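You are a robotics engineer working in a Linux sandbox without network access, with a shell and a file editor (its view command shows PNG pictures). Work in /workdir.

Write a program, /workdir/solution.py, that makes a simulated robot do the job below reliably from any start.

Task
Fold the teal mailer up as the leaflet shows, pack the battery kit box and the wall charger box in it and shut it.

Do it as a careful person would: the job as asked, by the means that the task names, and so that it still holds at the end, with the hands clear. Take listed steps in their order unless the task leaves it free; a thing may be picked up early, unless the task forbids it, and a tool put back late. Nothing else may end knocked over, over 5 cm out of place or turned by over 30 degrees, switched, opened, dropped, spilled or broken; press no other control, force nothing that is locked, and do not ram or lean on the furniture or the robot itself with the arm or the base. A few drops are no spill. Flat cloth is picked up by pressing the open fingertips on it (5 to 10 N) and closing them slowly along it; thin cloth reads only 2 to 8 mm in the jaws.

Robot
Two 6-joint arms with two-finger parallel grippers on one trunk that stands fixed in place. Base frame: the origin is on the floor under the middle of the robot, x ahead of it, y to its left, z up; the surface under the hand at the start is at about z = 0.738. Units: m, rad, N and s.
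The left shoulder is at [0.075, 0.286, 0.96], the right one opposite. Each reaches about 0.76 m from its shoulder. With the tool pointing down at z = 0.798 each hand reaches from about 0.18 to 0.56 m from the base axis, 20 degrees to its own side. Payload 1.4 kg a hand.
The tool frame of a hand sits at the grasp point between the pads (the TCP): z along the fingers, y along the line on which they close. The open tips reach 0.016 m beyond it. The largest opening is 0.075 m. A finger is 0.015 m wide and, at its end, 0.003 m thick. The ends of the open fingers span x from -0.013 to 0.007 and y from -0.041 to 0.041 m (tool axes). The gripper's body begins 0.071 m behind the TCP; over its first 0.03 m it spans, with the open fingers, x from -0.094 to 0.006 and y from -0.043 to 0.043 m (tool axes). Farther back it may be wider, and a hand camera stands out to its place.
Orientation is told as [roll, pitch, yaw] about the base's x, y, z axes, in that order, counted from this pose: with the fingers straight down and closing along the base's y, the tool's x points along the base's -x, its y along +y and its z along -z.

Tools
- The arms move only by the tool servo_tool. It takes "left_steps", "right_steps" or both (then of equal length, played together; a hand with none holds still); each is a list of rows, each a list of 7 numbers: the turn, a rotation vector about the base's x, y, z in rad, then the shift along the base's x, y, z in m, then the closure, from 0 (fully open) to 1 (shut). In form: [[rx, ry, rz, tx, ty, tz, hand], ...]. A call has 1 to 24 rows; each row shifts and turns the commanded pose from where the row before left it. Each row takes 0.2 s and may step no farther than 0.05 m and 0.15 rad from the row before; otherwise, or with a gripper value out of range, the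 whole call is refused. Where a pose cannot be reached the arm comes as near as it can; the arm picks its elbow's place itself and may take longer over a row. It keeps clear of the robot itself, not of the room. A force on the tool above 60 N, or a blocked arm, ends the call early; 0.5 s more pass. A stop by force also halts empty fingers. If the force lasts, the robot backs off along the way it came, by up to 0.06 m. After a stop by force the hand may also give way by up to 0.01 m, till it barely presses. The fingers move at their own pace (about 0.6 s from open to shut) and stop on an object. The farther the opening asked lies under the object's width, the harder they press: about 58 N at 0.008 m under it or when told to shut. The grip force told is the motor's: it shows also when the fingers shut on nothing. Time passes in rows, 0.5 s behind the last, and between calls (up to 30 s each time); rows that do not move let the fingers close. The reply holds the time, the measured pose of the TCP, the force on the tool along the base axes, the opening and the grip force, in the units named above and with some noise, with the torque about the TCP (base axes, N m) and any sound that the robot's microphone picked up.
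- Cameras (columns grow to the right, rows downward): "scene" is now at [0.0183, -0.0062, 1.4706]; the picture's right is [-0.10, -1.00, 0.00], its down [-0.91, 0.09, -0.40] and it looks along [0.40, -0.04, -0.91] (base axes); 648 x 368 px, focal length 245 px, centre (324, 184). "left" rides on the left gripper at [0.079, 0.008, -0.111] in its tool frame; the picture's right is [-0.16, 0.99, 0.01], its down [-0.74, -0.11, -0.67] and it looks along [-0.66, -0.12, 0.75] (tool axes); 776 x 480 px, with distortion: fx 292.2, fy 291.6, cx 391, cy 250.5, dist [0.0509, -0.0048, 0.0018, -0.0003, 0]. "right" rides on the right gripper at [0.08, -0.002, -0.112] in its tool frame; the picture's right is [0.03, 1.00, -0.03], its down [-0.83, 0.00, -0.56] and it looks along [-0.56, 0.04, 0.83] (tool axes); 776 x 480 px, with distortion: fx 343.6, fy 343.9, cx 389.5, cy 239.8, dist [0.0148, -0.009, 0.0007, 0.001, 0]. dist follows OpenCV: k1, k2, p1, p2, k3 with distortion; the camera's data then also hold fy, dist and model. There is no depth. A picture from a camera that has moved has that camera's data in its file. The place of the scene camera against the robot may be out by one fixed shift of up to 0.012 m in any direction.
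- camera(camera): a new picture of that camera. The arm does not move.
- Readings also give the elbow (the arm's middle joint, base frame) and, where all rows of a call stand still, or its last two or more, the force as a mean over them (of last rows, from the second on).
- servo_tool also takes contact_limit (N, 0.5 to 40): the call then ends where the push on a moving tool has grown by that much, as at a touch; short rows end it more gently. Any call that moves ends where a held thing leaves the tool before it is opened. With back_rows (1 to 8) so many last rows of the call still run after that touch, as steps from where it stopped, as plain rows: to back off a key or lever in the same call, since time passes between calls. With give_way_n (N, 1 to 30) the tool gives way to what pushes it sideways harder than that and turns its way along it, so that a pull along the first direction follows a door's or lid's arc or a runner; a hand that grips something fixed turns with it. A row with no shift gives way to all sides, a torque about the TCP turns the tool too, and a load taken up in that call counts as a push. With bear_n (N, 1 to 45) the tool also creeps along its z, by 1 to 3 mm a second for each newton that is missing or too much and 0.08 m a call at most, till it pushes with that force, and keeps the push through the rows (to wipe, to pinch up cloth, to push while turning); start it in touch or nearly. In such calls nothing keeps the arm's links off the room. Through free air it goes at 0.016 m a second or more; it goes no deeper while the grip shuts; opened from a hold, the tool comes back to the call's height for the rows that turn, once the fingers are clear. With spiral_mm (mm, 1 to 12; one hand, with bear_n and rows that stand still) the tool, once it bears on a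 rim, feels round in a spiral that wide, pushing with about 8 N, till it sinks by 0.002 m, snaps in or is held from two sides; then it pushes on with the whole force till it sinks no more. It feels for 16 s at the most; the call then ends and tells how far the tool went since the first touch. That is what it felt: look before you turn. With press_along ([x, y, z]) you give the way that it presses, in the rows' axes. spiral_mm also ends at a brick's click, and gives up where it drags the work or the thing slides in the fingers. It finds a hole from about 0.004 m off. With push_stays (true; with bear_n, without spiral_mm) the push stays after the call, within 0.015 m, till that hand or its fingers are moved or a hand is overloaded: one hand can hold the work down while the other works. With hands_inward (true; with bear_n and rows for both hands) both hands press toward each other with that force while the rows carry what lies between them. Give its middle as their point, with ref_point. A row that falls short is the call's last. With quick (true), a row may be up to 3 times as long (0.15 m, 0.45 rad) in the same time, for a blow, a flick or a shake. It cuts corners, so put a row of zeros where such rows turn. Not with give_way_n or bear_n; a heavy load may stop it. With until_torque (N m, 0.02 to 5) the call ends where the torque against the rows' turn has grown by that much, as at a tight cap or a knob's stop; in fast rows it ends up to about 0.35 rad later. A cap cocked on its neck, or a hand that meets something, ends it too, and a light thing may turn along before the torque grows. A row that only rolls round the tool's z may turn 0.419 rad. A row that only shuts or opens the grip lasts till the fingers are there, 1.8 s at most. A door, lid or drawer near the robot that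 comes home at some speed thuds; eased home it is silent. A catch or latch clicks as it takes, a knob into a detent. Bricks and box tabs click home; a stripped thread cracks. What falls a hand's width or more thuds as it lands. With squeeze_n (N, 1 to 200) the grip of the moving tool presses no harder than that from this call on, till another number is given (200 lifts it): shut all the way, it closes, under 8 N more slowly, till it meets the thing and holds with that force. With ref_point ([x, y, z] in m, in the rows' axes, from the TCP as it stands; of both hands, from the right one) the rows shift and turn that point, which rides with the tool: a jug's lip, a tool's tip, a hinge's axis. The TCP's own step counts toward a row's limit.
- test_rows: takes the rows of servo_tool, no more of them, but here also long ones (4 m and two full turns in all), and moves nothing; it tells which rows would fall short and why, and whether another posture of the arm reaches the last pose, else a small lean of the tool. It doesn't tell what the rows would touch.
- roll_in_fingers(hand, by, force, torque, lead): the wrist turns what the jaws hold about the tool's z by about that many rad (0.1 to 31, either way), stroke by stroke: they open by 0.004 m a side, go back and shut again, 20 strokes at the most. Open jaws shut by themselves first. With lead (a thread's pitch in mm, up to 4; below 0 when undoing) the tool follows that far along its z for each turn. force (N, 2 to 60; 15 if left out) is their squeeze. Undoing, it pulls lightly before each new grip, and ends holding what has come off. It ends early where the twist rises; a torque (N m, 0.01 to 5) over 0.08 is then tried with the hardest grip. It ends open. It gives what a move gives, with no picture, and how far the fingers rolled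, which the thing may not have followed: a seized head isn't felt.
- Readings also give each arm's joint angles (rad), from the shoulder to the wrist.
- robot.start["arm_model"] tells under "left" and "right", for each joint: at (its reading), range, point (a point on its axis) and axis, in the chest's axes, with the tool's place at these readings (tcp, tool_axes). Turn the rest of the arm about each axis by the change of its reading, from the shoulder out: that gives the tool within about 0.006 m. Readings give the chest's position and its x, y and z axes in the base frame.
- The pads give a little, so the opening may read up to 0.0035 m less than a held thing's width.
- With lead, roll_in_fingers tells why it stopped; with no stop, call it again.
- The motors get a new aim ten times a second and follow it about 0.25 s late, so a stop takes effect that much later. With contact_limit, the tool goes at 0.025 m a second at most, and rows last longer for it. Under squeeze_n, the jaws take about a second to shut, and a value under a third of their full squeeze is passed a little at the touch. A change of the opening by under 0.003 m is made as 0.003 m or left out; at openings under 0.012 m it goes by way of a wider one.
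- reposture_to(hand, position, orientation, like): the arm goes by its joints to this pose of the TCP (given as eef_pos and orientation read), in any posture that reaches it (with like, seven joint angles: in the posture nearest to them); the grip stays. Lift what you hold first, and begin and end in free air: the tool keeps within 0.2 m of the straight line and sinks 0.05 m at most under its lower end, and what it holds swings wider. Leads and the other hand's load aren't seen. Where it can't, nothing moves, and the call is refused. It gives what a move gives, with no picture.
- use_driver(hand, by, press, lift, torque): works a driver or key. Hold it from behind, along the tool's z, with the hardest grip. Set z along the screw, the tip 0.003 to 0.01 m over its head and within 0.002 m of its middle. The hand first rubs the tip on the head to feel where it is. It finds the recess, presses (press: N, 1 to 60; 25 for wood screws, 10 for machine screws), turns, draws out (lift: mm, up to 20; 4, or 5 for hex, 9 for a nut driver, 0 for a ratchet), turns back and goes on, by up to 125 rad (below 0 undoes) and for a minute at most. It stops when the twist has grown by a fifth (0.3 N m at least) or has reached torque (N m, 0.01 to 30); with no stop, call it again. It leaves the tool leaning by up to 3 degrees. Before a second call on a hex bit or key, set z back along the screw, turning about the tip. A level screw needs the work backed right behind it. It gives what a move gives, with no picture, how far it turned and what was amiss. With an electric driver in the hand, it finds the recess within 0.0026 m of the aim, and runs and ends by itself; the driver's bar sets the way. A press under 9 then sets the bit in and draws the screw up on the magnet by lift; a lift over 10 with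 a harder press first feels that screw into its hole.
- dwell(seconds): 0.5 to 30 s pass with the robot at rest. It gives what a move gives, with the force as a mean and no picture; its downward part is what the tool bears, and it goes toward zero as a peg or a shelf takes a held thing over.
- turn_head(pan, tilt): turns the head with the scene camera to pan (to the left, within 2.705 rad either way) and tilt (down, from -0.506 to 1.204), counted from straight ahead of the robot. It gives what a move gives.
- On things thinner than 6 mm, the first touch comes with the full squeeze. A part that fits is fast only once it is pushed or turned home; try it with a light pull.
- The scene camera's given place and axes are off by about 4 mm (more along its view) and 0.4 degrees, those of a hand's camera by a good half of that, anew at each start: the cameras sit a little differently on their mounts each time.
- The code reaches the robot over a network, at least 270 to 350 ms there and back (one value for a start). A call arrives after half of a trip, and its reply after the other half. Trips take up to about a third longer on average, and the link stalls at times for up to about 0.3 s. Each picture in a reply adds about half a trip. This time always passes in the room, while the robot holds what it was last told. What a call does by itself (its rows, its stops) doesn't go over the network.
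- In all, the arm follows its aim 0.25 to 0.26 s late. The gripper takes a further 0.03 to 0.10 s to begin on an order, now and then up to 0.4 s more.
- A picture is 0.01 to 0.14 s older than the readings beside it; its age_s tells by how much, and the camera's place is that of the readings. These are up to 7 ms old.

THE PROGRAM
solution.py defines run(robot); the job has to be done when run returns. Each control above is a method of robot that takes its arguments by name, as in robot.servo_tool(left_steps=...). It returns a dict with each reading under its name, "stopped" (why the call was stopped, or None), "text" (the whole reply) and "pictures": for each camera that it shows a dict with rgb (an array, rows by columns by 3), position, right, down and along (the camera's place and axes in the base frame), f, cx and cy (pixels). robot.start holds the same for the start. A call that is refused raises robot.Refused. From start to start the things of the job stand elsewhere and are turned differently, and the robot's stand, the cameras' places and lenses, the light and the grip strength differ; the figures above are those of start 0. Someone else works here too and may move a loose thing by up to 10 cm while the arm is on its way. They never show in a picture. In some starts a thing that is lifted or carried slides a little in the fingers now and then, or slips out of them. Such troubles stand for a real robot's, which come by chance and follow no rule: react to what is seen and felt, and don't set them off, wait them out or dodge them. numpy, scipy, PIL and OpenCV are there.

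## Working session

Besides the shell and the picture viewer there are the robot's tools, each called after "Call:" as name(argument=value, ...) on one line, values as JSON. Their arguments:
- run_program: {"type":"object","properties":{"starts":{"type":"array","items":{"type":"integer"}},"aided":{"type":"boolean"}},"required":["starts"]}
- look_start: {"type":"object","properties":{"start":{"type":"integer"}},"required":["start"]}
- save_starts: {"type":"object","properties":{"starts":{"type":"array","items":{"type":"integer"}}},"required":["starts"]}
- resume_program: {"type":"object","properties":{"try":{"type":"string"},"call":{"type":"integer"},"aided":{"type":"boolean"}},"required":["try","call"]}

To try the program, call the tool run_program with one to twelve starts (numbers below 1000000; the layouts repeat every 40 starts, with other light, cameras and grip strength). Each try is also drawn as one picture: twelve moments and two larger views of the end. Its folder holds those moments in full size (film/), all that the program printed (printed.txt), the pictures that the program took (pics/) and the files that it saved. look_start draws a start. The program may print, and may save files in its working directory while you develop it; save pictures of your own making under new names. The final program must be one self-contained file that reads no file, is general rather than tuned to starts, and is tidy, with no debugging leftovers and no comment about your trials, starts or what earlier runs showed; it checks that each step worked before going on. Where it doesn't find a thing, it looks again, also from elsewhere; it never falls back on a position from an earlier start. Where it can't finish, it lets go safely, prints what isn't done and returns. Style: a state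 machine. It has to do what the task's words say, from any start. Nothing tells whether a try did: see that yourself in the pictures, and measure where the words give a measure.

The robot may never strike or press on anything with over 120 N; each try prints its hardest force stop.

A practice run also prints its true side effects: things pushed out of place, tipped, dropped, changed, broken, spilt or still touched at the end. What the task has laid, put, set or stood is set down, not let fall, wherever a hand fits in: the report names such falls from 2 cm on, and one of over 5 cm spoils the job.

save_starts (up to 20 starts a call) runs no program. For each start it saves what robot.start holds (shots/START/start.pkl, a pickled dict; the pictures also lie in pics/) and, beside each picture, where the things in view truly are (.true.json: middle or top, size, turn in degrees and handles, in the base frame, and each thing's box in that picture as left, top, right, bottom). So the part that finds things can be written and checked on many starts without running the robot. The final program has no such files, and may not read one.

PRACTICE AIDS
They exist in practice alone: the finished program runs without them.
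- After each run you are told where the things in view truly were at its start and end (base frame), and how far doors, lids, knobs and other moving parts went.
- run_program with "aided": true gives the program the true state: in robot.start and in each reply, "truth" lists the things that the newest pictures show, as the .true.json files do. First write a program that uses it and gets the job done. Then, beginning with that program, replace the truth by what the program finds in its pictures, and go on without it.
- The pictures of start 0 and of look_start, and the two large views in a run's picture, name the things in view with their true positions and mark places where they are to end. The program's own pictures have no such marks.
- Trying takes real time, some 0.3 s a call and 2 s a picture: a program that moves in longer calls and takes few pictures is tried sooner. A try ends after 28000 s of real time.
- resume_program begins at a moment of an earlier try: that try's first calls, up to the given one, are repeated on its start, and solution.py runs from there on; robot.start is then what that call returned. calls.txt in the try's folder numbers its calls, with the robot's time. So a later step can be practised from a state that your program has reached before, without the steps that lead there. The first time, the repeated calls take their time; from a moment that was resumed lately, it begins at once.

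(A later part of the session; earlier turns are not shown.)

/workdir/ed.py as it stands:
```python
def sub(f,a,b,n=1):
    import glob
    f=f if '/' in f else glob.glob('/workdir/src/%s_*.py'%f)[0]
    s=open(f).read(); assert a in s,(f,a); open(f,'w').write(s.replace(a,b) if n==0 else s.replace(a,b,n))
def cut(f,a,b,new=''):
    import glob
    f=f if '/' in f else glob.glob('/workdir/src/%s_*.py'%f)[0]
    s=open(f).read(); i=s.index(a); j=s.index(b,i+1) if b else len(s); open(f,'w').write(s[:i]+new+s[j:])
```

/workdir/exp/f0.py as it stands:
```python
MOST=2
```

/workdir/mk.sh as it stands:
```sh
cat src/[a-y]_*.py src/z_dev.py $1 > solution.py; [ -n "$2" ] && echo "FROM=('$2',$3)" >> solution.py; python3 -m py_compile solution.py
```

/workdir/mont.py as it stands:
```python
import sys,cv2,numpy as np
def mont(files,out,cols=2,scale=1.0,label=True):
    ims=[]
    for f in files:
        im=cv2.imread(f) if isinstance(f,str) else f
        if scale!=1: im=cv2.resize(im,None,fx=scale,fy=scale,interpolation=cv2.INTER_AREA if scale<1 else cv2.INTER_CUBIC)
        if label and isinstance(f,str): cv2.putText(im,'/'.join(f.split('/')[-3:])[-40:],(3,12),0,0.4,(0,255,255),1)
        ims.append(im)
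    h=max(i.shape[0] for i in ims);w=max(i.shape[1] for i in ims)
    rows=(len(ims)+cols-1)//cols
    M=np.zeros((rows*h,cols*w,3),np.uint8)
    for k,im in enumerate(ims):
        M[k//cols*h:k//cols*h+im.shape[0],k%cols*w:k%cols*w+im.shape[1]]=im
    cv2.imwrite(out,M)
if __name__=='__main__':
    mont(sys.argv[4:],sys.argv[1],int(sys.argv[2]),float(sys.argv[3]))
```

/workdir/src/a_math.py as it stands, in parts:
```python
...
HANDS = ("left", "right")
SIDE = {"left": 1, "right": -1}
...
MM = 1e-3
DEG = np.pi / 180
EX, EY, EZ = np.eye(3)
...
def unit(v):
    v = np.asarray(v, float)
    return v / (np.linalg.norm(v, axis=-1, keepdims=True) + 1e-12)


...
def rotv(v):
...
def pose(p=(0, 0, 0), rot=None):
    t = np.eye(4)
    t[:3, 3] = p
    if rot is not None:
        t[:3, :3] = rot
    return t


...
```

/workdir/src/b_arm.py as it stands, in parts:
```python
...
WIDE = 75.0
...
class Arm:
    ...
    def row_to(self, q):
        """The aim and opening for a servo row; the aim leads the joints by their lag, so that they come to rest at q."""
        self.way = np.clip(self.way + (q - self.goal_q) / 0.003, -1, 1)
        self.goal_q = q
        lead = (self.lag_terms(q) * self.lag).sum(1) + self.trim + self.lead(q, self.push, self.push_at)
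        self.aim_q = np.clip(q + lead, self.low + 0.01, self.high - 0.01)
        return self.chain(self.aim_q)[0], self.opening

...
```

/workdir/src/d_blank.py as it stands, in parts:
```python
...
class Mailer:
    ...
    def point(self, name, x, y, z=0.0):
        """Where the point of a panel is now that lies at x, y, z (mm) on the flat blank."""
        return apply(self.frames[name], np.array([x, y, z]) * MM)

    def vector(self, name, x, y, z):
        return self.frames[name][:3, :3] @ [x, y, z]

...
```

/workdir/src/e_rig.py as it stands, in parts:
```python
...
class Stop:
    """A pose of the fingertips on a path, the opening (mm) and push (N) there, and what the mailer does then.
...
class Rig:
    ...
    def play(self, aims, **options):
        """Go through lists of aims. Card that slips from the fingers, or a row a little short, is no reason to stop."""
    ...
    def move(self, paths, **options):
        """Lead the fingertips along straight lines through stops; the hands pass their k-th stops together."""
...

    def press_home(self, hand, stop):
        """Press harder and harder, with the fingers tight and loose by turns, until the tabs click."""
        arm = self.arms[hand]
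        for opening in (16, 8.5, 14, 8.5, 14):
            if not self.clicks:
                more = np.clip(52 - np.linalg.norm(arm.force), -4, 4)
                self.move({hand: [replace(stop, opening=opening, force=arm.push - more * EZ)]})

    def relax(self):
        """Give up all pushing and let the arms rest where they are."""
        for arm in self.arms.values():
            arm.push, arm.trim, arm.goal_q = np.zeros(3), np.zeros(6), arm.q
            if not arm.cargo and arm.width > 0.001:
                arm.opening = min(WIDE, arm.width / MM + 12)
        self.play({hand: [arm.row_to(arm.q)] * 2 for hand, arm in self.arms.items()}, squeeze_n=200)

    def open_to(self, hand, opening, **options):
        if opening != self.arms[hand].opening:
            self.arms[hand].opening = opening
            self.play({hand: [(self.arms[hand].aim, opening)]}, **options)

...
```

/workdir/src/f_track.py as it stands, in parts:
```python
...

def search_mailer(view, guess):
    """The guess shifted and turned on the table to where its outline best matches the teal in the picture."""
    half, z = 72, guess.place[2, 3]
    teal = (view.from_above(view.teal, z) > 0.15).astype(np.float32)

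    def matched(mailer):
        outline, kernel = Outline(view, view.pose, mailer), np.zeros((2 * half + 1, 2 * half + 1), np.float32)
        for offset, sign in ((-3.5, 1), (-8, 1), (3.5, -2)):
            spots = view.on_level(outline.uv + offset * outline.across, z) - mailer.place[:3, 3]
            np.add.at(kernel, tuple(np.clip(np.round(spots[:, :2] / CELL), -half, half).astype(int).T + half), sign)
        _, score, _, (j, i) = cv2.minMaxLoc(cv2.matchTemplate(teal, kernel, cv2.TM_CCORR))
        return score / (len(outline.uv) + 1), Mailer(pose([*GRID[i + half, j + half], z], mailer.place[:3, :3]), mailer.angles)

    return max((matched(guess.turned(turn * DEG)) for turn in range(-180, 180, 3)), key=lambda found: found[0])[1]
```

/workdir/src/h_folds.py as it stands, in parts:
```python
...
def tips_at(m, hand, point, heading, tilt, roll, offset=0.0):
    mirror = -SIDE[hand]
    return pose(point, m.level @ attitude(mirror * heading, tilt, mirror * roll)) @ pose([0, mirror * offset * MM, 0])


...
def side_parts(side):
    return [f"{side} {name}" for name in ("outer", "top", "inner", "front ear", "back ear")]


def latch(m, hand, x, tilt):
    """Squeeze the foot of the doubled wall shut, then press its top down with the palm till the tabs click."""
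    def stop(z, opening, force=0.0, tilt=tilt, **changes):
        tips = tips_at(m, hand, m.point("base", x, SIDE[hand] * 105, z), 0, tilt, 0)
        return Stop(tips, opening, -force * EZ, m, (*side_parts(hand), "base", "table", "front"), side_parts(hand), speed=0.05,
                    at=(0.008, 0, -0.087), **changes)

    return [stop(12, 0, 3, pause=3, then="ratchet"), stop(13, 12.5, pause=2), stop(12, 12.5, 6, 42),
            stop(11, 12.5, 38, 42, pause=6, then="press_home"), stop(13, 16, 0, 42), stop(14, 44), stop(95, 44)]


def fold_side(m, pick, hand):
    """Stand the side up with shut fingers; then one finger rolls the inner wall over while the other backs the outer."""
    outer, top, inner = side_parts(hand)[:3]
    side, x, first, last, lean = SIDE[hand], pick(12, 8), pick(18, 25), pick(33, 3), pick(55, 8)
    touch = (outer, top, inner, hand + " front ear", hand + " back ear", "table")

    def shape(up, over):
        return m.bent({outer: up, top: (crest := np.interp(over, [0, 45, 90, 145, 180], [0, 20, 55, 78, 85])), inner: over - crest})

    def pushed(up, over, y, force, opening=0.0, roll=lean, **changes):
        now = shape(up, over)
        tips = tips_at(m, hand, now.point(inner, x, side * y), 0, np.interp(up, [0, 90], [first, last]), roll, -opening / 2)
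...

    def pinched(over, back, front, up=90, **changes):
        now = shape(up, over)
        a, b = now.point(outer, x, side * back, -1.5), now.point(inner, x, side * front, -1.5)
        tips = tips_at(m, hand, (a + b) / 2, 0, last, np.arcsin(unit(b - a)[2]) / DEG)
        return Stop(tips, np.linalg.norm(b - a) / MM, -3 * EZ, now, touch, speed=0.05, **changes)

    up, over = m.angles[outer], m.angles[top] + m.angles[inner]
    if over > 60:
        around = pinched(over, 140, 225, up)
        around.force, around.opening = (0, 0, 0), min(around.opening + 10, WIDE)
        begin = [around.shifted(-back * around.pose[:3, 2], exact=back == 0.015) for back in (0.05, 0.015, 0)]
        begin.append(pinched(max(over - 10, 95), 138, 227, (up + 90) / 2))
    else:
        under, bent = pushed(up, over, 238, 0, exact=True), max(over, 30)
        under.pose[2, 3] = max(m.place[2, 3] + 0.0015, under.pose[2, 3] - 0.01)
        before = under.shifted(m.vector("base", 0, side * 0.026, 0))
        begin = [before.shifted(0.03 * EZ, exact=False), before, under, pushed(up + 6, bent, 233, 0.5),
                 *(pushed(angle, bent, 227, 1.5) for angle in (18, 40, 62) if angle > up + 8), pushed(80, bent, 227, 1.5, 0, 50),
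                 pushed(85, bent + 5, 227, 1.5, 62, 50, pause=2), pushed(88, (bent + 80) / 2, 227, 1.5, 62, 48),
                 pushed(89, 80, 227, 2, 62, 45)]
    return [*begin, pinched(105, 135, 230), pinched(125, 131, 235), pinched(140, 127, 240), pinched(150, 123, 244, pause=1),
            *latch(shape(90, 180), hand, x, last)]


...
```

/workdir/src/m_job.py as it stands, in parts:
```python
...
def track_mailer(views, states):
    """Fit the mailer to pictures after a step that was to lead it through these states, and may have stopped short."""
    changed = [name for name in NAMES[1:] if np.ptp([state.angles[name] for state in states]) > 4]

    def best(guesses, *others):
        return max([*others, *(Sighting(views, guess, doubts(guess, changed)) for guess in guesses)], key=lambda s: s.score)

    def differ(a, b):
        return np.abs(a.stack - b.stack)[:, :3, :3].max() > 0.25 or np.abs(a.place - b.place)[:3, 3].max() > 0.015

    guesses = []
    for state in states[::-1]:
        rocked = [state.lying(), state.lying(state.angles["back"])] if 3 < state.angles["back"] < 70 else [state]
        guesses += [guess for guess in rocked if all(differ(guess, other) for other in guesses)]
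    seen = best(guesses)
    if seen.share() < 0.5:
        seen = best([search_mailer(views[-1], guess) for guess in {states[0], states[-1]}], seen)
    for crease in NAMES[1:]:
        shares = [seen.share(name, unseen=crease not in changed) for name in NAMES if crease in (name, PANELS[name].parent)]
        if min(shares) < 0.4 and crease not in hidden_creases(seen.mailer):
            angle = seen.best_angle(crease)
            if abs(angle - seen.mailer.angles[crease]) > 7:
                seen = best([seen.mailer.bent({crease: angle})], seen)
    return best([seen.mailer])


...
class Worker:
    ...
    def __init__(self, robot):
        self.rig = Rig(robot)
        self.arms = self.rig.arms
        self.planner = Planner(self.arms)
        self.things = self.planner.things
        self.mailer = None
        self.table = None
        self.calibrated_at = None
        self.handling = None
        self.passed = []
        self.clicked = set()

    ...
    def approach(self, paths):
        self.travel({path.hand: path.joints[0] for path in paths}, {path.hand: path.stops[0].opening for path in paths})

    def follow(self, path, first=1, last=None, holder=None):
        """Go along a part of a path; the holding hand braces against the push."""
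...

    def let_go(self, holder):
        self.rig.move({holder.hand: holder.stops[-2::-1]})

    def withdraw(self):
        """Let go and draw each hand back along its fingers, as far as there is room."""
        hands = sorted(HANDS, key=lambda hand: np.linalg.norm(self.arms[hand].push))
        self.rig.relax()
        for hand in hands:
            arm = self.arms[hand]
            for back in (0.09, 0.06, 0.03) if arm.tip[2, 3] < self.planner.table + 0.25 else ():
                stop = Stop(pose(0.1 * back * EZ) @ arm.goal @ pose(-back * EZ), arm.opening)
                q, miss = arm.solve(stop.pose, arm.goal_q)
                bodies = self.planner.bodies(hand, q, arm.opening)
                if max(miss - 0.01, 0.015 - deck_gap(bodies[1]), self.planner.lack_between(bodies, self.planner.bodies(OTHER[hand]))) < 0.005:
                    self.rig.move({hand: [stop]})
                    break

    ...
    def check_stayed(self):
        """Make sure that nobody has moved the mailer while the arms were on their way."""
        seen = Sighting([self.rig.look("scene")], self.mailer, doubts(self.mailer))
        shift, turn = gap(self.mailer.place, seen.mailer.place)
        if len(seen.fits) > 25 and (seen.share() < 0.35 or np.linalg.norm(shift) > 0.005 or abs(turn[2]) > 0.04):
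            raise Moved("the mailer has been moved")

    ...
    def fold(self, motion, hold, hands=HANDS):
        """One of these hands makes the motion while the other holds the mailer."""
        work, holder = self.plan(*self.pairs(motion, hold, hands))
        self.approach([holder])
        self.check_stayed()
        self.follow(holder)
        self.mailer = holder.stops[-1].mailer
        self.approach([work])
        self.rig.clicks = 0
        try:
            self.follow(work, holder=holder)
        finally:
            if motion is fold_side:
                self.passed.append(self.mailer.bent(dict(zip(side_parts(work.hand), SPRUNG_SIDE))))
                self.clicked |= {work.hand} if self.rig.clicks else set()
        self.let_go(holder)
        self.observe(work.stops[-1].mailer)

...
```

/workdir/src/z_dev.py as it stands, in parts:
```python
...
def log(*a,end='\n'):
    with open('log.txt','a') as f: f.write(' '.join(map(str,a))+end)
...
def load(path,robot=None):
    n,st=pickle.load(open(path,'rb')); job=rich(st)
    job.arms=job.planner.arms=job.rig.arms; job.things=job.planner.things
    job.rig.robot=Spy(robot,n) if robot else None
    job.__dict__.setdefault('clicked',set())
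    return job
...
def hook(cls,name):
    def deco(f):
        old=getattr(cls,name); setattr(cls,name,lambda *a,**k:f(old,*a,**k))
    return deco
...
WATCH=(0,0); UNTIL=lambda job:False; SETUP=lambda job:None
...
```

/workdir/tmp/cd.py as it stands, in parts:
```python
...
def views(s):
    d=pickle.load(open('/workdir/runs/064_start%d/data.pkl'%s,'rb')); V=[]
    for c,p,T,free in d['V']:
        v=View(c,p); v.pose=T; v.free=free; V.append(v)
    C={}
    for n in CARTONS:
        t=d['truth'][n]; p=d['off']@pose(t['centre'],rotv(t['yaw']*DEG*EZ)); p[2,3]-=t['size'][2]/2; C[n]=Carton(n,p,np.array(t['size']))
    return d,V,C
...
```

```bash
cd /workdir && cat > exp/w1.py <<'E'
MOST=1; WATCH=(384,520,'left'); STEP=True
UNTIL=lambda job:job.rig.robot.n>380
@hook(Arm,'take')
def _(old,s,r):
    old(s,r)
    if s.hand=='left' and r['left_finger_force']>3: log('grip %.0f'%r['left_finger_force'],end='')
def latch(m, hand, x, tilt):
    def stop(z, opening, force=0.0, roll=0, tilt=34, **changes):
        off = max(min(opening, 34) / 2 - 4.7, 0) * (z < 13.5) * (1 if roll == 0 else -1)
        tips = tips_at(m, hand, m.point("base", x, SIDE[hand] * (105 - off), z), 0, tilt, roll)
        return Stop(tips, opening, force * m.vector("base", 0.1, 0, -1), m, (*side_parts(hand), "base", "table", "front"), side_parts(hand), speed=0.05,
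                    at=(0.008, 0, -0.087), **changes)
    return [stop(12, 32, 3, pause=2),stop(12, 20, 3, pause=2),stop(12, 13, 3, pause=2), *(stop(5, 14, f, -5, pause=3) for f in (3,20,30,38,43,48)),
            stop(13, 16, 0), stop(14, 44), stop(95, 44)]
E
sh mk.sh exp/w1.py 079_start2 376
```

```text
(no output)
```

Call:
resume_program(try="079_start2", call=376, aided=true)

```text
start 2: the program ran to its end; ended at 1025 s after 74 calls; force stops 0; side effects: none; picture: runs/084_start2/film.png
truly, at the start (base frame, m): teal mailer middle [0.398, 0.146, 0.751], turned -84.0 degrees; battery kit box middle [0.638, -0.102, 0.758], turned -115.0 degrees; teal mailer inside top [0.402, 0.147, 0.752], turned -84.0 degrees; wall charger box middle [0.327, -0.211, 0.763], turned 118.0 degrees; teal mailer front wall middle [0.298, 0.136, 0.751], turned to 0.0 degrees (shut 90.0, open 0.0); teal mailer left front ear middle [0.285, 0.27, 0.751], turned to -0.0 degrees (shut 90.0, open 0.0); teal mailer left outer wall middle [0.383, 0.288, 0.751], turned to 0.0 degrees (shut 90.0, open 0.0); teal mailer back wall middle [0.499, 0.156, 0.751], turned to -0.0 degrees (shut 90.0, open 0.0); teal mailer left wall top middle [0.38, 0.326, 0.751], turned to 0.0 degrees (shut 90.0, open 0.0); teal mailer left back ear middle [0.483, 0.291, 0.751], turned to 0.0 degrees (shut 90.0, open 0.0); teal mailer right front ear middle [0.313, 0.002, 0.751], turned to -0.0 degrees (shut 90.0, open 0.0); teal mailer left inner wall middle [0.376, 0.363, 0.751], turned to 0.0 degrees (shut 90.0, open 0.0); teal mailer right outer wall middle [0.413, 0.004, 0.751], turned to 0.0 degrees (shut 90.0, open 0.0); teal mailer right wall top middle [0.417, -0.034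, 0.751], turned to 0.0 degrees (shut 90.0, open 0.0); teal mailer right back ear middle [0.511, 0.022, 0.751], turned to 0.0 degrees (shut 90.0, open 0.0); teal mailer lid middle [0.598, 0.167, 0.751], turned to -0.0 degrees (shut 90.0, open 0.0)
truly, at the end (base frame, m): teal mailer middle [0.418, 0.05, 0.751], turned -91.0 degrees; battery kit box middle [0.378, -0.477, 0.758], turned 179.0 degrees; teal mailer inside top [0.422, 0.05, 0.752], turned -91.0 degrees; wall charger box middle [0.392, -0.376, 0.763], turned 0.0 degrees; teal mailer right lid wing middle [0.481, -0.073, 0.886], turned to 0.6 degrees (shut 90.0, open 0.0); teal mailer left lid wing middle [0.484, 0.173, 0.885], turned to 1.4 degrees (shut 90.0, open 0.0); teal mailer tuck flap middle [0.476, 0.05, 0.98], turned to 0.2 degrees (shut 90.0, open 0.0); teal mailer left wall top middle [0.419, 0.156, 0.819], turned to 94.1 degrees (shut 90.0, open 0.0); teal mailer lid middle [0.483, 0.05, 0.884], turned to 6.4 degrees (shut 90.0, open 0.0); teal mailer left outer wall middle [0.419, 0.159, 0.785], turned to 89.6 degrees (shut 90.0, open 0.0); teal mailer left inner wall middle [0.419, 0.152, 0.785], turned to 85.3 degrees (shut 90.0, open 0.0); teal mailer left back ear middle [0.457, 0.155, 0.785], turned to 89.6 degrees (shut 90.0, open 0.0); teal mailer right back ear middle [0.455, -0.059, 0.785], turned to 81.7 degrees (shut 90.0, open 0.0); teal mailer left front ear middle [0.382, 0.156, 0.785], turned to 89.6 degrees (shut 90.0, open 0.0); teal mailer right front ear middle [0.379, -0.057, 0.785], turned to 84.7 degrees (shut 90.0, open 0.0); teal mailer right outer wall middle [0.417, -0.093, 0.751], turned to -0.1 degrees (shut 90.0, open 0.0)
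truly, parts that move: teal mailer front wall turns from 90 (shut) to 0 (open) degrees: 0 at the start, 0 to 87.9 on the way, 87.9 at the end; teal mailer left front ear turns from 90 (shut) to 0 (open) degrees: -0 at the start, -0 to 117 on the way, 89.6 at the end; teal mailer left outer wall turns from 90 (shut) to 0 (open) degrees: 0 at the start, 0 to 93.1 on the way, 89.6 at the end; teal mailer back wall turns from 90 (shut) to 0 (open) degrees: -0 at the start, -0 to 87.6 on the way, 87.6 at the end; teal mailer left wall top turns from 90 (shut) to 0 (open) degrees: 0 at the start, 0 to 94.3 on the way, 94.1 at the end; teal mailer left back ear turns from 90 (shut) to 0 (open) degrees: 0 at the start, 0 to 113.1 on the way, 89.6 at the end; teal mailer right front ear turns from 90 (shut) to 0 (open) degrees: -0 at the start, -0 to 84.7 on the way, 84.7 at the end; teal mailer left inner wall turns from 90 (shut) to 0 (open) degrees: 0 at the start, 0 to 129.4 on the way, 85.3 at the end
```

```bash
cd /workdir && cat runs/084_start2/log.txt | sed 's/lFE=90 lBE=90//' | cut -c1-100; cut -c1-58 runs/084_start2/moves.txt | tail -n +8
```

```text
resumed /workdir/runs/079_start2/ck_0376_.pkl
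376 PLAN fold_side l[12,18,32,55] r[-13,35,40,28,9]  2s
grip 37grip 37grip 37grip 37grip 37grip 37grip 37grip 37   386 true lT=0 lI=14
grip 37grip 37   389 true lO=6 lI=22
grip 37   391 true lO=14 lT=10 lI=30
grip 37   393 true lO=36 lT=11 lI=31
grip 36   395 true lO=62 lT=8 lI=26
grip 38   397 true lFE=88 lBE=88 lO=80 lT=8 lI=26
   399 true lFE=89 lBE=89 lO=88 lI=25
   401 true  lO=90 lT=13 lI=36
   403 true lFE=108 lBE=106 lO=92 lT=14 lI=42
   405 true lFE=117 lBE=113 lO=93 lT=19 lI=87
grip 8   407 true lFE=116 lBE=113 lO=93 lT=18 lI=90
grip 32   409 true lFE=113 lBE=109 lO=93 lT=12 lI=99
grip 44   411 true lFE=106 lBE=103 lO=92 lI=112
   [412] stopped in row 3 (left hand): the held thing left the tool; the commanded pose is now the m
   414 true  lO=90 lT=28 lI=129
   [415] stopped in row 5 (left hand): the held thing left the tool; the commanded pose is now the m
   417 true  lO=90 lT=45 lI=124
   [418] stopped in row 4 (left hand): the held thing left the tool; the commanded pose is now the m
grip 7   420 true  lO=90 lT=54 lI=121
grip 3   422 true  lO=90 lT=59 lI=120
   424 true  lO=90 lT=69 lI=111
   426 true  lO=90 lT=75 lI=105
   [427] heard: click, click
   428 true F=88 B=87  lO=90 lT=80 lI=100
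   430 true F=88 B=87  lO=90 lT=81 lI=99
   432 true F=88 B=87  lO=90 lT=94 lI=86
   434 true F=88 B=88  lO=90 lT=94 lI=85
   436 true F=88 B=88  lO=90 lT=94 lI=85
   438 true F=88 B=88  lO=90 lT=94 lI=85
   440 true F=88 B=88  lO=90 lT=94 lI=85
   442 true F=88 B=88  lO=90 lT=94 lI=85
grip 40grip 40grip 40grip 40grip 41 450 saw 0.83   F=88 lBE=82(90) lO=88 lT=70(94) lI=55(85) 2s
END clear 450 real 132 cpu 6
396 |l 11,105,119 e-0.8,-4.4,2.6 F2,1,0 p0,-1,-1 w0.0 q2.3
398 |l 13,109,98 e1.5,-6.3,6.6 F-0,-0,3 p0,-1,-1 w62.2 q2.
400 |l 13,92,87 e1.0,-4.4,6.0 F-1,2,4 p0,-1,-1 w62.2 q2.43
402 |l 14,87,80 e2.3,0.0,7.1 F-5,7,8 p0,-0,-2 w62.2 q2.43 
404 |l 15,85,46 e3.0,1.0,1.6 F-3,4,5 p0,0,-3 w62.2 q2.39 |
406 |l 16,82,48 e4.0,-2.3,14.3 F-8,9,15 p0,0,-3 w55.8 q2.3
408 |l 16,82,49 e4.1,-5.0,25.3 F-13,14,26 p0,0,-3 w50.3 q2
410 |l 14,84,45 e2.5,-5.5,28.1 F-14,16,28 p0,0,-3 w45.5 q2
413 |l 17,93,17 e5.0,-0.6,5.1 F-3,2,7 p0,0,-3 w32.0 q2.21 
416 |l 18,99,17 e6.3,-0.8,5.3 F-0,-1,2 p0,0,-3 w19.8 q2.24
419 |l 19,103,16 e6.6,-0.5,4.5 F2,-1,-2 p0,0,-3 w12.7 q2.2
421 |l 19,105,13 e6.9,-2.0,8.3 F-6,3,11 p0,0,-3 w13.0 q2.2
423 |l 21,103,11 e8.6,-3.8,6.0 F-4,0,25 p2,0,-20 w12.5 q2.
425 |l 18,105,6 e5.7,-2.7,1.0 F-5,-0,32 p3,0,-30 w12.5 q2.
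427 |l 18,104,5 e6.0,-3.5,0.3 F-4,-0,38 p4,0,-38 w12.5 q2.
429 |l 18,103,5 e6.3,-4.1,0.3 F-5,-0,40 p4,0,-43 w12.5 q2.
431 |l 19,103,4 e6.7,-4.8,-1.2 F-4,-0,44 p5,0,-48 w12.5 q2
433 |l 16,102,11 e4.2,0.8,-1.5 F2,-0,-3 p0,0,0 w15.5 q2.25
435 |l 17,102,15 e5.4,-2.9,1.3 F2,-1,-3 p0,0,0 w44.0 q2.25
437 |l 14,104,96 e2.2,-1.4,0.8 F-0,-0,-2 p0,0,0 w44.0 q2.1
439 |r -14,-37,4 e-1.8,-2.0,0.1 F1,-1,3 p0,0,0 w0.0 q1.85
441 |r -16,-34,32 e-3.2,0.5,-7.6 F-0,-0,-2 p0,0,0 w0.0 q1.
```

```bash
cd /workdir && cat > tmp/e1.py <<'E'
import sys; sys.path.insert(0,'/workdir')
from ed import *
cut('e',"    def press_home","    def open_to",'''    def press_home(self, hand, stop):
        """Press as hard as the robot allows, and rock the hand until the tabs click."""
        arm = self.arms[hand]
        for rock in (0, 3, -3, 6, 0):
            more = np.clip(49 - np.linalg.norm(arm.force), -4, min(6, 52 - np.linalg.norm(arm.push)))
            rocked = pose(stop.at, rotv(SIDE[hand] * rock * DEG * stop.pose[0, :3])) @ pose(np.negative(stop.at))
            self.move({hand: [replace(stop, pose=stop.pose @ rocked, force=arm.push + more * unit(arm.push))]})
            if self.clicks:
                return

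    def relax(self, holder=None):
        """Let the arms rest where they are and open the fingers; only a hand that holds the mailer down goes on doing so."""
        for hand, arm in self.arms.items():
            arm.push, arm.trim, arm.goal_q = -10.0 * (hand == holder) * EZ, np.zeros(6), arm.q
            if not arm.cargo and arm.width > 0.001 and hand != holder:
                arm.opening = np.clip(arm.width / MM + 12, 44, WIDE)
        self.play({hand: [arm.row_to(arm.q)] * 3 for hand, arm in self.arms.items()}, squeeze_n=200)

''')
cut('h',"    def stop(z, opening, force=0.0, tilt=tilt, **changes):","def fold_side",'''    def stop(z, opening, force=0.0, roll=0.0, **changes):
        tips = tips_at(m, hand, m.point("base", x, SIDE[hand] * (105 - 0.5 * roll), z), 0, tilt, roll)
        return Stop(tips, opening, force * m.vector("base", 0.15, 0, -1), m, (*side_parts(hand), "base", "table", "front"),
                    side_parts(hand), speed=0.05, at=(0.008, 0, -0.087), **changes)

    return [stop(12, 20, 3), stop(12, 0, 3, pause=3, then="ratchet"), stop(13, 12.5, pause=2), stop(7, 12.5, 3, -5),
            stop(6, 12.5, 40, -5, pause=4, then="press_home"), stop(13, 16), stop(14, 44), stop(95, 44)]


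''')
sub('h','''"""Squeeze the foot of the doubled wall shut, then press its top down with the palm till the tabs click."""''',
'''"""Squeeze the doubled wall shut; then one fingertip keeps its foot in place while the palm presses the tabs home."""''')
sub('h',"pick(33, 3), pick(55, 8)","pick(34, 2), pick(55, 8)")
sub('h',"""    def pinched(over, back, front, up=90, **changes):
        now = shape(up, over)
        a, b = now.point(outer, x, side * back, -1.5),""","""    def pinched(over, back, front, up=90, **changes):
        now = shape(up, over)
        a, b = now.point(outer, x, side * back, np.interp(over, [115, 145], [-4.5, -1.5])),""")
sub('h',"pinched(105, 135, 230), pinched(125, 131, 235), pinched(140, 127, 240), pinched(150, 123, 244, pause=1),\n","pinched(105, 135, 230, 86), pinched(125, 131, 235, 86), pinched(140, 127, 240, 88),\n            pinched(150, 123, 244, pause=1),")
sub('h',"pause=1),            *latch","pause=1), *latch")
sub('h',"138, 227, (up + 90) / 2))","138, 227, (up + 86) / 2))")
cut('m','''        hands = sorted(HANDS, key=lambda hand: np.linalg.norm(self.arms[hand].push))''','''            for back in (0.09''','''        holder, self.holder = self.holder, None
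        for hand in sorted(HANDS, key=lambda hand: hand == holder):
            self.rig.relax(None if hand == holder else holder)
            arm = self.arms[hand]
''')
sub('m',"for back in (0.09, 0.06, 0.03)","for back in (0.11, 0.08, 0.05, 0.025)")
sub('m',"pose(0.1 * back * EZ) @ arm.goal @ pose(-back * EZ)","pose(0.3 * back * EZ) @ arm.goal @ pose(-0.8 * back * EZ)")
sub('m','''    def let_go(self, holder):
        self.rig.move({holder.hand: holder.stops[-2::-1]})
''','''    def hold(self, holder):
        self.approach([holder])
        self.check_stayed()
        self.follow(holder)
        self.holder = holder.hand

    def let_go(self, holder):
        self.holder = None
        self.rig.move({holder.hand: holder.stops[-2::-1]})
''')
sub('m','''        self.approach([holder])
        self.check_stayed()
        self.follow(holder)
        self.mailer =''','''        self.hold(holder)
        self.mailer =''',0)
sub('m',"        self.handling = None\n        self.passed","        self.handling = None\n        self.holder = None\n        self.passed")
sub('m',"search_mailer(views[-1], guess) for","search_mailer(views[-1], guess, 45) for")
sub('/workdir/src/f_track.py',"def search_mailer(view, guess):","def search_mailer(view, guess, most=180):")
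sub('/workdir/src/f_track.py',"range(-180, 180, 3)","range(-most, most + 1, 3)")
sub('z',"job.__dict__.setdefault('clicked',set())","job.__dict__.setdefault('clicked',set()); job.__dict__.setdefault('holder',None)")
E
python3 tmp/e1.py && sh mk.sh exp/f0.py 079_start2 376
```

```text
(no output)
```

Call:
resume_program(try="079_start2", call=376, aided=true)

```text
start 2: the program ran to its end; ended at 1122 s after 82 calls; force stops 1, the hardest at 60 N; side effects: none; picture: runs/085_start2/film.png
truly, at the start (base frame, m): teal mailer middle [0.398, 0.146, 0.751], turned -84.0 degrees; battery kit box middle [0.638, -0.102, 0.758], turned -115.0 degrees; teal mailer inside top [0.402, 0.147, 0.752], turned -84.0 degrees; wall charger box middle [0.327, -0.211, 0.763], turned 118.0 degrees; teal mailer front wall middle [0.298, 0.136, 0.751], turned to 0.0 degrees (shut 90.0, open 0.0); teal mailer left front ear middle [0.285, 0.27, 0.751], turned to -0.0 degrees (shut 90.0, open 0.0); teal mailer left outer wall middle [0.383, 0.288, 0.751], turned to 0.0 degrees (shut 90.0, open 0.0); teal mailer back wall middle [0.499, 0.156, 0.751], turned to -0.0 degrees (shut 90.0, open 0.0); teal mailer left wall top middle [0.38, 0.326, 0.751], turned to 0.0 degrees (shut 90.0, open 0.0); teal mailer left back ear middle [0.483, 0.291, 0.751], turned to 0.0 degrees (shut 90.0, open 0.0); teal mailer right front ear middle [0.313, 0.002, 0.751], turned to -0.0 degrees (shut 90.0, open 0.0); teal mailer left inner wall middle [0.376, 0.363, 0.751], turned to 0.0 degrees (shut 90.0, open 0.0); teal mailer right outer wall middle [0.413, 0.004, 0.751], turned to 0.0 degrees (shut 90.0, open 0.0); teal mailer right wall top middle [0.417, -0.034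, 0.751], turned to 0.0 degrees (shut 90.0, open 0.0); teal mailer right back ear middle [0.511, 0.022, 0.751], turned to 0.0 degrees (shut 90.0, open 0.0); teal mailer lid middle [0.598, 0.167, 0.751], turned to -0.0 degrees (shut 90.0, open 0.0)
truly, at the end (base frame, m): teal mailer middle [0.417, 0.051, 0.751], turned -90.0 degrees; battery kit box middle [0.378, -0.477, 0.758], turned 179.0 degrees; teal mailer inside top [0.421, 0.051, 0.752], turned -90.0 degrees; wall charger box middle [0.392, -0.376, 0.763], turned 0.0 degrees; teal mailer right lid wing middle [0.481, -0.072, 0.885], turned to 0.6 degrees (shut 90.0, open 0.0); teal mailer left lid wing middle [0.481, 0.174, 0.885], turned to 1.4 degrees (shut 90.0, open 0.0); teal mailer tuck flap middle [0.475, 0.051, 0.98], turned to 0.2 degrees (shut 90.0, open 0.0); teal mailer right inner wall middle [0.416, -0.108, 0.843], turned to 13.1 degrees (shut 90.0, open 0.0); teal mailer lid middle [0.482, 0.051, 0.884], turned to 6.7 degrees (shut 90.0, open 0.0); teal mailer left wall top middle [0.417, 0.157, 0.82], turned to 81.7 degrees (shut 90.0, open 0.0); teal mailer right wall top middle [0.416, -0.103, 0.806], turned to 21.9 degrees (shut 90.0, open 0.0); teal mailer right back ear middle [0.455, -0.056, 0.785], turned to 84.9 degrees (shut 90.0, open 0.0); teal mailer left inner wall middle [0.417, 0.153, 0.787], turned to 97.7 degrees (shut 90.0, open 0.0); teal mailer left outer wall middle [0.417, 0.16, 0.785], turned to 89.6 degrees (shut 90.0, open 0.0); teal mailer right front ear middle [0.379, -0.056, 0.785], turned to 85.3 degrees (shut 90.0, open 0.0); teal mailer left back ear middle [0.455, 0.156, 0.785], turned to 89.6 degrees (shut 90.0, open 0.0)
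truly, parts that move: teal mailer front wall turns from 90 (shut) to 0 (open) degrees: 0 at the start, 0 to 87.9 on the way, 87.9 at the end; teal mailer left front ear turns from 90 (shut) to 0 (open) degrees: -0 at the start, -0 to 99.9 on the way, 89.6 at the end; teal mailer left outer wall turns from 90 (shut) to 0 (open) degrees: 0 at the start, 0 to 91.5 on the way, 89.6 at the end; teal mailer back wall turns from 90 (shut) to 0 (open) degrees: -0 at the start, -0 to 87.8 on the way, 87.5 at the end; teal mailer left wall top turns from 90 (shut) to 0 (open) degrees: 0 at the start, 0 to 81.7 on the way, 81.7 at the end; teal mailer left back ear turns from 90 (shut) to 0 (open) degrees: 0 at the start, 0 to 99 on the way, 89.6 at the end; teal mailer right front ear turns from 90 (shut) to 0 (open) degrees: -0 at the start, -0 to 90 on the way, 85.3 at the end; teal mailer left inner wall turns from 90 (shut) to 0 (open) degrees: 0 at the start, 0 to 123.3 on the way, 97.7 at the end
```

```bash
cd /workdir && cat runs/085_start2/log.txt | cut -c1-160
```

```text
resumed /workdir/runs/079_start2/ck_0376_.pkl
376 PLAN fold_side l[12,18,34,55] r[-13,35,40,28,9]  1s
   [395] heard: click, click
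 404 saw 0.85   lBE=82(90) lO=87 lT=70(82) lI=55(98) 2s
404 PLAN lift_side r[15,0] l[-13,34,30,27,2]  2s
 422 saw 0.76   lT=90(82) lI=90(98) rI=9 1s
422 PLAN fold_side r[6,32,34,50]O4@1 l[-14,35,37,29,4]M4@1 B5@19 11s
   [433] stopped in row 18 (right hand): the force on the tool passed its limit at 60 N (the readings are from after th
In state sides: stopped in row 18 (right hand): the force on the tool passed its limit at 60 N (the readings are from after the stop); the commanded pose is now
 440 saw 0.88   lT=90(82) lI=90(98) rBE=85 rO=48 rT=32(22) rI=4(13) 1s
  box w 392,-379 7 was 401,-384 -0
 448 saw 0.81   lT=90(82) lI=90(98) rT=27(22) rI=11 2s
448 PLAN fold_side r[11,18,34,55] l[-10,42,27,27,1] B20@17 12s
In state sides: there is no room for a motion
 453 saw 0.80   lT=90(82) lI=90(98) 1s
 458 saw 0.78   lT=90(82) lI=90(98) 1s
END clear 458 real 225 cpu 42
```

```bash
cd /workdir && awk '($1>=390 && $1<=398)||($1>=422)' runs/085_start2/moves.txt | cut -c1-120; ls runs/085_start2/pics | grep png | tr '\n' ' '; ls runs/085_start2/film
```

```text
391 |l 11,107,12 e-1.5,1.8,-0.3 F-4,2,6 p0,0,-3 w8.8 q2.24 |r -19,-36,2 e-5.9,-1.3,-1.8 F0,-1,22 p-0,-0,-18 w0.0 q1.84
392 |l 9,105,5 e-3.4,-2.0,-1.1 F-6,1,40 p6,0,-40 w12.0 q2.22 |r -19,-35,3 e-5.8,-0.2,-1.6 F3,-1,21 p-3,-0,-18 w0.0 q1.84
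393 |l 9,105,4 e-3.2,-2.7,-1.7 F-8,-0,45 p7,0,-46 w11.8 q2.22 |r -18,-35,3 e-5.6,-0.1,-1.6 F2,-1,21 p-3,-0,-18 w0.0 q1.8
394 |l 8,105,3 e-2.6,-5.8,-2.4 F-16,8,49 p7,0,-49 w12.0 q2.21 |r -18,-35,2 e-5.3,-0.3,-1.8 F2,-1,21 p-3,-0,-18 w0.0 q1.8
395 |l 9,102,4 e-2.8,-1.7,-2.0 F-4,-5,39 p7,0,-46 w12.3 q2.25 |r -18,-35,3 e-5.7,-0.0,-1.6 F3,-2,23 p-3,-0,-18 w0.0 q1.8
397 |l 11,105,95 e-1.1,0.5,0.3 F-0,-1,-1 p0,0,0 w44.0 q2.13 |r -17,-36,3 e-4.5,-0.7,-1.0 F-1,-2,22 p0,0,-18 w0.0 q1.84
398 |r -12,-32,37 e1.0,2.6,-2.0 F0,-1,-1 p0,0,0 w0.0 q1.81
425 |l -20,34,4 e-5.3,-0.7,-0.7 F1,-1,21 p0,0,-18 w0.0 q2.16
427 |l -20,34,3 e-5.2,-0.6,-0.8 F0,1,20 p0,0,-18 w0.0 q2.16 |r 5,-266,2 e-0.6,-0.7,0.1 F-4,-2,5 p0,0,0 w0.0 q2.44
428 |l -20,34,3 e-5.2,-0.6,-0.8 F0,-0,22 p0,0,-18 w0.0 q2.16 |r 8,-244,1 e2.3,-4.0,-0.0 F-1,-3,3 p0,0,0 w0.0 q2.47
433 |l -11,33,9 e2.9,-1.8,4.9 F-0,1,6 p-0,0,-18 w0.0 q2.15 |r 1,-85,69 e-4.4,19.8,57.2 F2,-0,-0 p0,-0,-3 w65.0 q2.37
435 |l -18,34,4 e-3.9,-0.3,-2.9 F-2,2,18 p0,0,-10 w0.0 q2.16 |r -42,-132,166 e3.3,3.6,8.6 F2,2,0 p0,0,0 w75.0 q2.47
437 |l -55,66,108 e-4.1,0.9,-4.4 F-1,-1,-2 p0,0,0 w0.0 q2.17
435_scene.png 437_scene.png 462_left.png 463_right.png 464_scene.png 466_scene.png 480_left.png 481_right.png 482_scene.png 484_scene.png 498_left.png 499_right.png 500_scene.png 506_left.png 507_right.png 508_scene.png 511_left.png 512_right.png 513_scene.png 516_left.png 517_right.png 518_scene.png 00_915s.png
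01_915s.png
02_922s.png
03_972s.png
04_988s.png
05_997s.png
06_1050s.png
07_1082s.png
08_1097s.png
09_1116s.png
10_1122s.png
11_1122s.png
```

```bash
cd /workdir && python3 - <<'E'
from ed import *
cut('e','''        """Press as hard as the robot allows''',"            more = np.clip(49",'''        """Press as hard as the robot allows, with the fingers loose and rocked against the wall by turns, until the tabs click."""
        arm = self.arms[hand]
        for rock in (-4, 2, -5, 5, -3):
''')
sub('e',"replace(stop, pose=stop.pose @ rocked, force=arm.push + more * unit(arm.push))","replace(stop, pose=stop.pose @ rocked, opening=stop.opening + 4 * (rock < 0),\n                                      force=arm.push + more * unit(arm.push))")
E
cat > exp/w1.py <<'E'
MOST=1; WATCH=(428,520,'scene'); STEP=True
UNTIL=lambda job:job.rig.robot.n>425
@hook(Rig,'ratchet')
def _(old,s,*a):
    old(s,*a); globals()['STEP']=False
E
sh mk.sh exp/w1.py 085_start2 422
```

```text
(no output)
```

Call:
resume_program(try="085_start2", call=422, aided=true)

```text
start 2: the program ran to its end; ended at 1082 s after 27 calls; force stops 1, the hardest at 60 N; side effects: post box is still touched; post box right side is still touched; post box right inner is still touched; picture: runs/086_start2/film.png
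truly, at the start (base frame, m): teal mailer middle [0.398, 0.146, 0.751], turned -84.0 degrees; battery kit box middle [0.638, -0.102, 0.758], turned -115.0 degrees; teal mailer inside top [0.402, 0.147, 0.752], turned -84.0 degrees; wall charger box middle [0.327, -0.211, 0.763], turned 118.0 degrees; teal mailer front wall middle [0.298, 0.136, 0.751], turned to 0.0 degrees (shut 90.0, open 0.0); teal mailer left front ear middle [0.285, 0.27, 0.751], turned to -0.0 degrees (shut 90.0, open 0.0); teal mailer left outer wall middle [0.383, 0.288, 0.751], turned to 0.0 degrees (shut 90.0, open 0.0); teal mailer back wall middle [0.499, 0.156, 0.751], turned to -0.0 degrees (shut 90.0, open 0.0); teal mailer left wall top middle [0.38, 0.326, 0.751], turned to 0.0 degrees (shut 90.0, open 0.0); teal mailer left back ear middle [0.483, 0.291, 0.751], turned to 0.0 degrees (shut 90.0, open 0.0); teal mailer right front ear middle [0.313, 0.002, 0.751], turned to -0.0 degrees (shut 90.0, open 0.0); teal mailer left inner wall middle [0.376, 0.363, 0.751], turned to 0.0 degrees (shut 90.0, open 0.0); teal mailer right outer wall middle [0.413, 0.004, 0.751], turned to 0.0 degrees (shut 90.0, open 0.0); teal mailer right wall top middle [0.417, -0.034, 0.751], turned to 0.0 degrees (shut 90.0, open 0.0); teal mailer right back ear middle [0.511, 0.022, 0.751], turned to 0.0 degrees (shut 90.0, open 0.0); teal mailer lid middle [0.598, 0.167, 0.751], turned to -0.0 degrees (shut 90.0, open 0.0)
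truly, at the end (base frame, m): teal mailer middle [0.418, 0.051, 0.751], turned -90.0 degrees; battery kit box middle [0.378, -0.477, 0.758], turned 179.0 degrees; teal mailer inside top [0.422, 0.051, 0.752], turned -90.0 degrees; wall charger box middle [0.392, -0.376, 0.763], turned 0.0 degrees; teal mailer right wall top middle [0.417, -0.055, 0.822], turned to 43.4 degrees (shut 90.0, open 0.0); teal mailer right inner wall middle [0.418, -0.019, 0.832], turned to 33.2 degrees (shut 90.0, open 0.0); teal mailer right outer wall middle [0.417, -0.057, 0.785], turned to 90.3 degrees (shut 90.0, open 0.0); teal mailer right front ear middle [0.38, -0.054, 0.785], turned to 90.0 degrees (shut 90.0, open 0.0); teal mailer right back ear middle [0.455, -0.054, 0.785], turned to 90.0 degrees (shut 90.0, open 0.0); teal mailer front wall middle [0.35, 0.051, 0.785], turned to 87.9 degrees (shut 90.0, open 0.0); teal mailer left inner wall middle [0.419, 0.152, 0.787], turned to 97.7 degrees (shut 90.0, open 0.0); teal mailer left front ear middle [0.381, 0.156, 0.785], turned to 89.6 degrees (shut 90.0, open 0.0); teal mailer left outer wall middle [0.419, 0.159, 0.785], turned to 89.6 degrees (shut 90.0, open 0.0); teal mailer left back ear middle [0.457, 0.156, 0.785], turned to 89.6 degrees (shut 90.0, open 0.0); teal mailer right lid wing middle [0.482, -0.073, 0.885], turned to 0.6 degrees (shut 90.0, open 0.0); teal mailer back wall middle [0.486, 0.05, 0.785], turned to 87.4 degrees (shut 90.0, open 0.0)
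truly, parts that move: teal mailer front wall turns from 90 (shut) to 0 (open) degrees: 0 at the start, 0 to 87.9 on the way, 87.9 at the end; teal mailer left front ear turns from 90 (shut) to 0 (open) degrees: -0 at the start, -0 to 99.9 on the way, 89.6 at the end; teal mailer left outer wall turns from 90 (shut) to 0 (open) degrees: 0 at the start, 0 to 91.5 on the way, 89.6 at the end; teal mailer back wall turns from 90 (shut) to 0 (open) degrees: -0 at the start, -0 to 87.8 on the way, 87.4 at the end; teal mailer left wall top turns from 90 (shut) to 0 (open) degrees: 0 at the start, 0 to 81.7 on the way, 81.7 at the end; teal mailer left back ear turns from 90 (shut) to 0 (open) degrees: 0 at the start, 0 to 99 on the way, 89.6 at the end; teal mailer right front ear turns from 90 (shut) to 0 (open) degrees: -0 at the start, -0 to 90.3 on the way, 90 at the end; teal mailer left inner wall turns from 90 (shut) to 0 (open) degrees: 0 at the start, 0 to 123.3 on the way, 97.7 at the end
```

```bash
cd /workdir && cat runs/086_start2/log.txt | sed 's/lT=82 lI=98//' | cut -c1-100; sed 's/|l.*|r/r/' runs/086_start2/moves.txt | tail -n +8;  ls runs/086_start2/pics | grep png | tr '\n' ' '
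```

```text
resumed /workdir/runs/085_start2/ck_0422_.pkl
422 PLAN fold_side r[6,32,34,50]O4@1 l[-14,35,37,29,4]M4@1 B5@19 10s
   429 true 
   434 true  rT=9 rI=22
   436 true  rO=16 rT=12 rI=25
   438 true  rO=43 rT=9 rI=21
   440 true  rFE=87 rO=67 rT=7 rI=18
   442 true  rFE=89 rO=86 rI=17
   444 true  rFE=90 rBE=90 rO=90 rT=10 rI=22
   446 true  rFE=90 rBE=90 rO=90 rT=25 rI=29
   448 true  rFE=90 rBE=90 rO=90 rT=30 rI=29
   [449] stopped in row 4 (right hand): the force on the tool passed its limit at 60 N (the readings
In state sides: stopped in row 4 (right hand): the force on the tool passed its limit at 60 N (the r
END recover 449 real 62 cpu 12
441 r -2,-102,116 e-7.2,8.0,-0.8 F-2,-3,2 p-0,1,-1 w0.0 q2.44
443 r -2,-105,94 e-7.5,10.7,3.0 F-1,-0,4 p-0,1,-1 w61.7 q2.48
445 r -2,-89,82 e-8.1,7.3,0.7 F-6,-7,6 p-0,1,-1 w61.7 q2.45
447 r -2,-87,80 e-7.4,0.4,5.4 F-11,-15,17 p-0,0,-2 w61.5 q2.42
449 r 2,-85,69 e-3.7,3.1,22.9 F0,-0,1 p0,0,-3 w65.0 q2.38
484_scene.png 486_scene.png 491_scene.png 496_scene.png 498_scene.png 500_scene.png 502_scene.png 504_scene.png 506_scene.png 508_scene.png 510_scene.png 
```

```bash
cd /workdir && cat > crop.py <<'E'
import sys,cv2
from mont import mont
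def crop(f,box=(230,70,430,230),z=4): return cv2.resize(cv2.imread(f)[box[1]:box[3],box[0]:box[2]],None,fx=z,fy=z,interpolation=cv2.INTER_CUBIC)
if __name__=='__main__':
    mont([crop(f) if 'scene' in f else cv2.imread(f) for f in sys.argv[3:]],'tmp/m.png',int(sys.argv[1]),float(sys.argv[2]))
E
P=runs/086_start2; python3 crop.py 2 0.9 $P/pics/508_scene.png $P/pics/510_scene.png $P/film/11*; python3 -c "
import cv2; print(cv2.imread('$P/film.png').shape)"
```

```text
(1000, 1280, 3)
```

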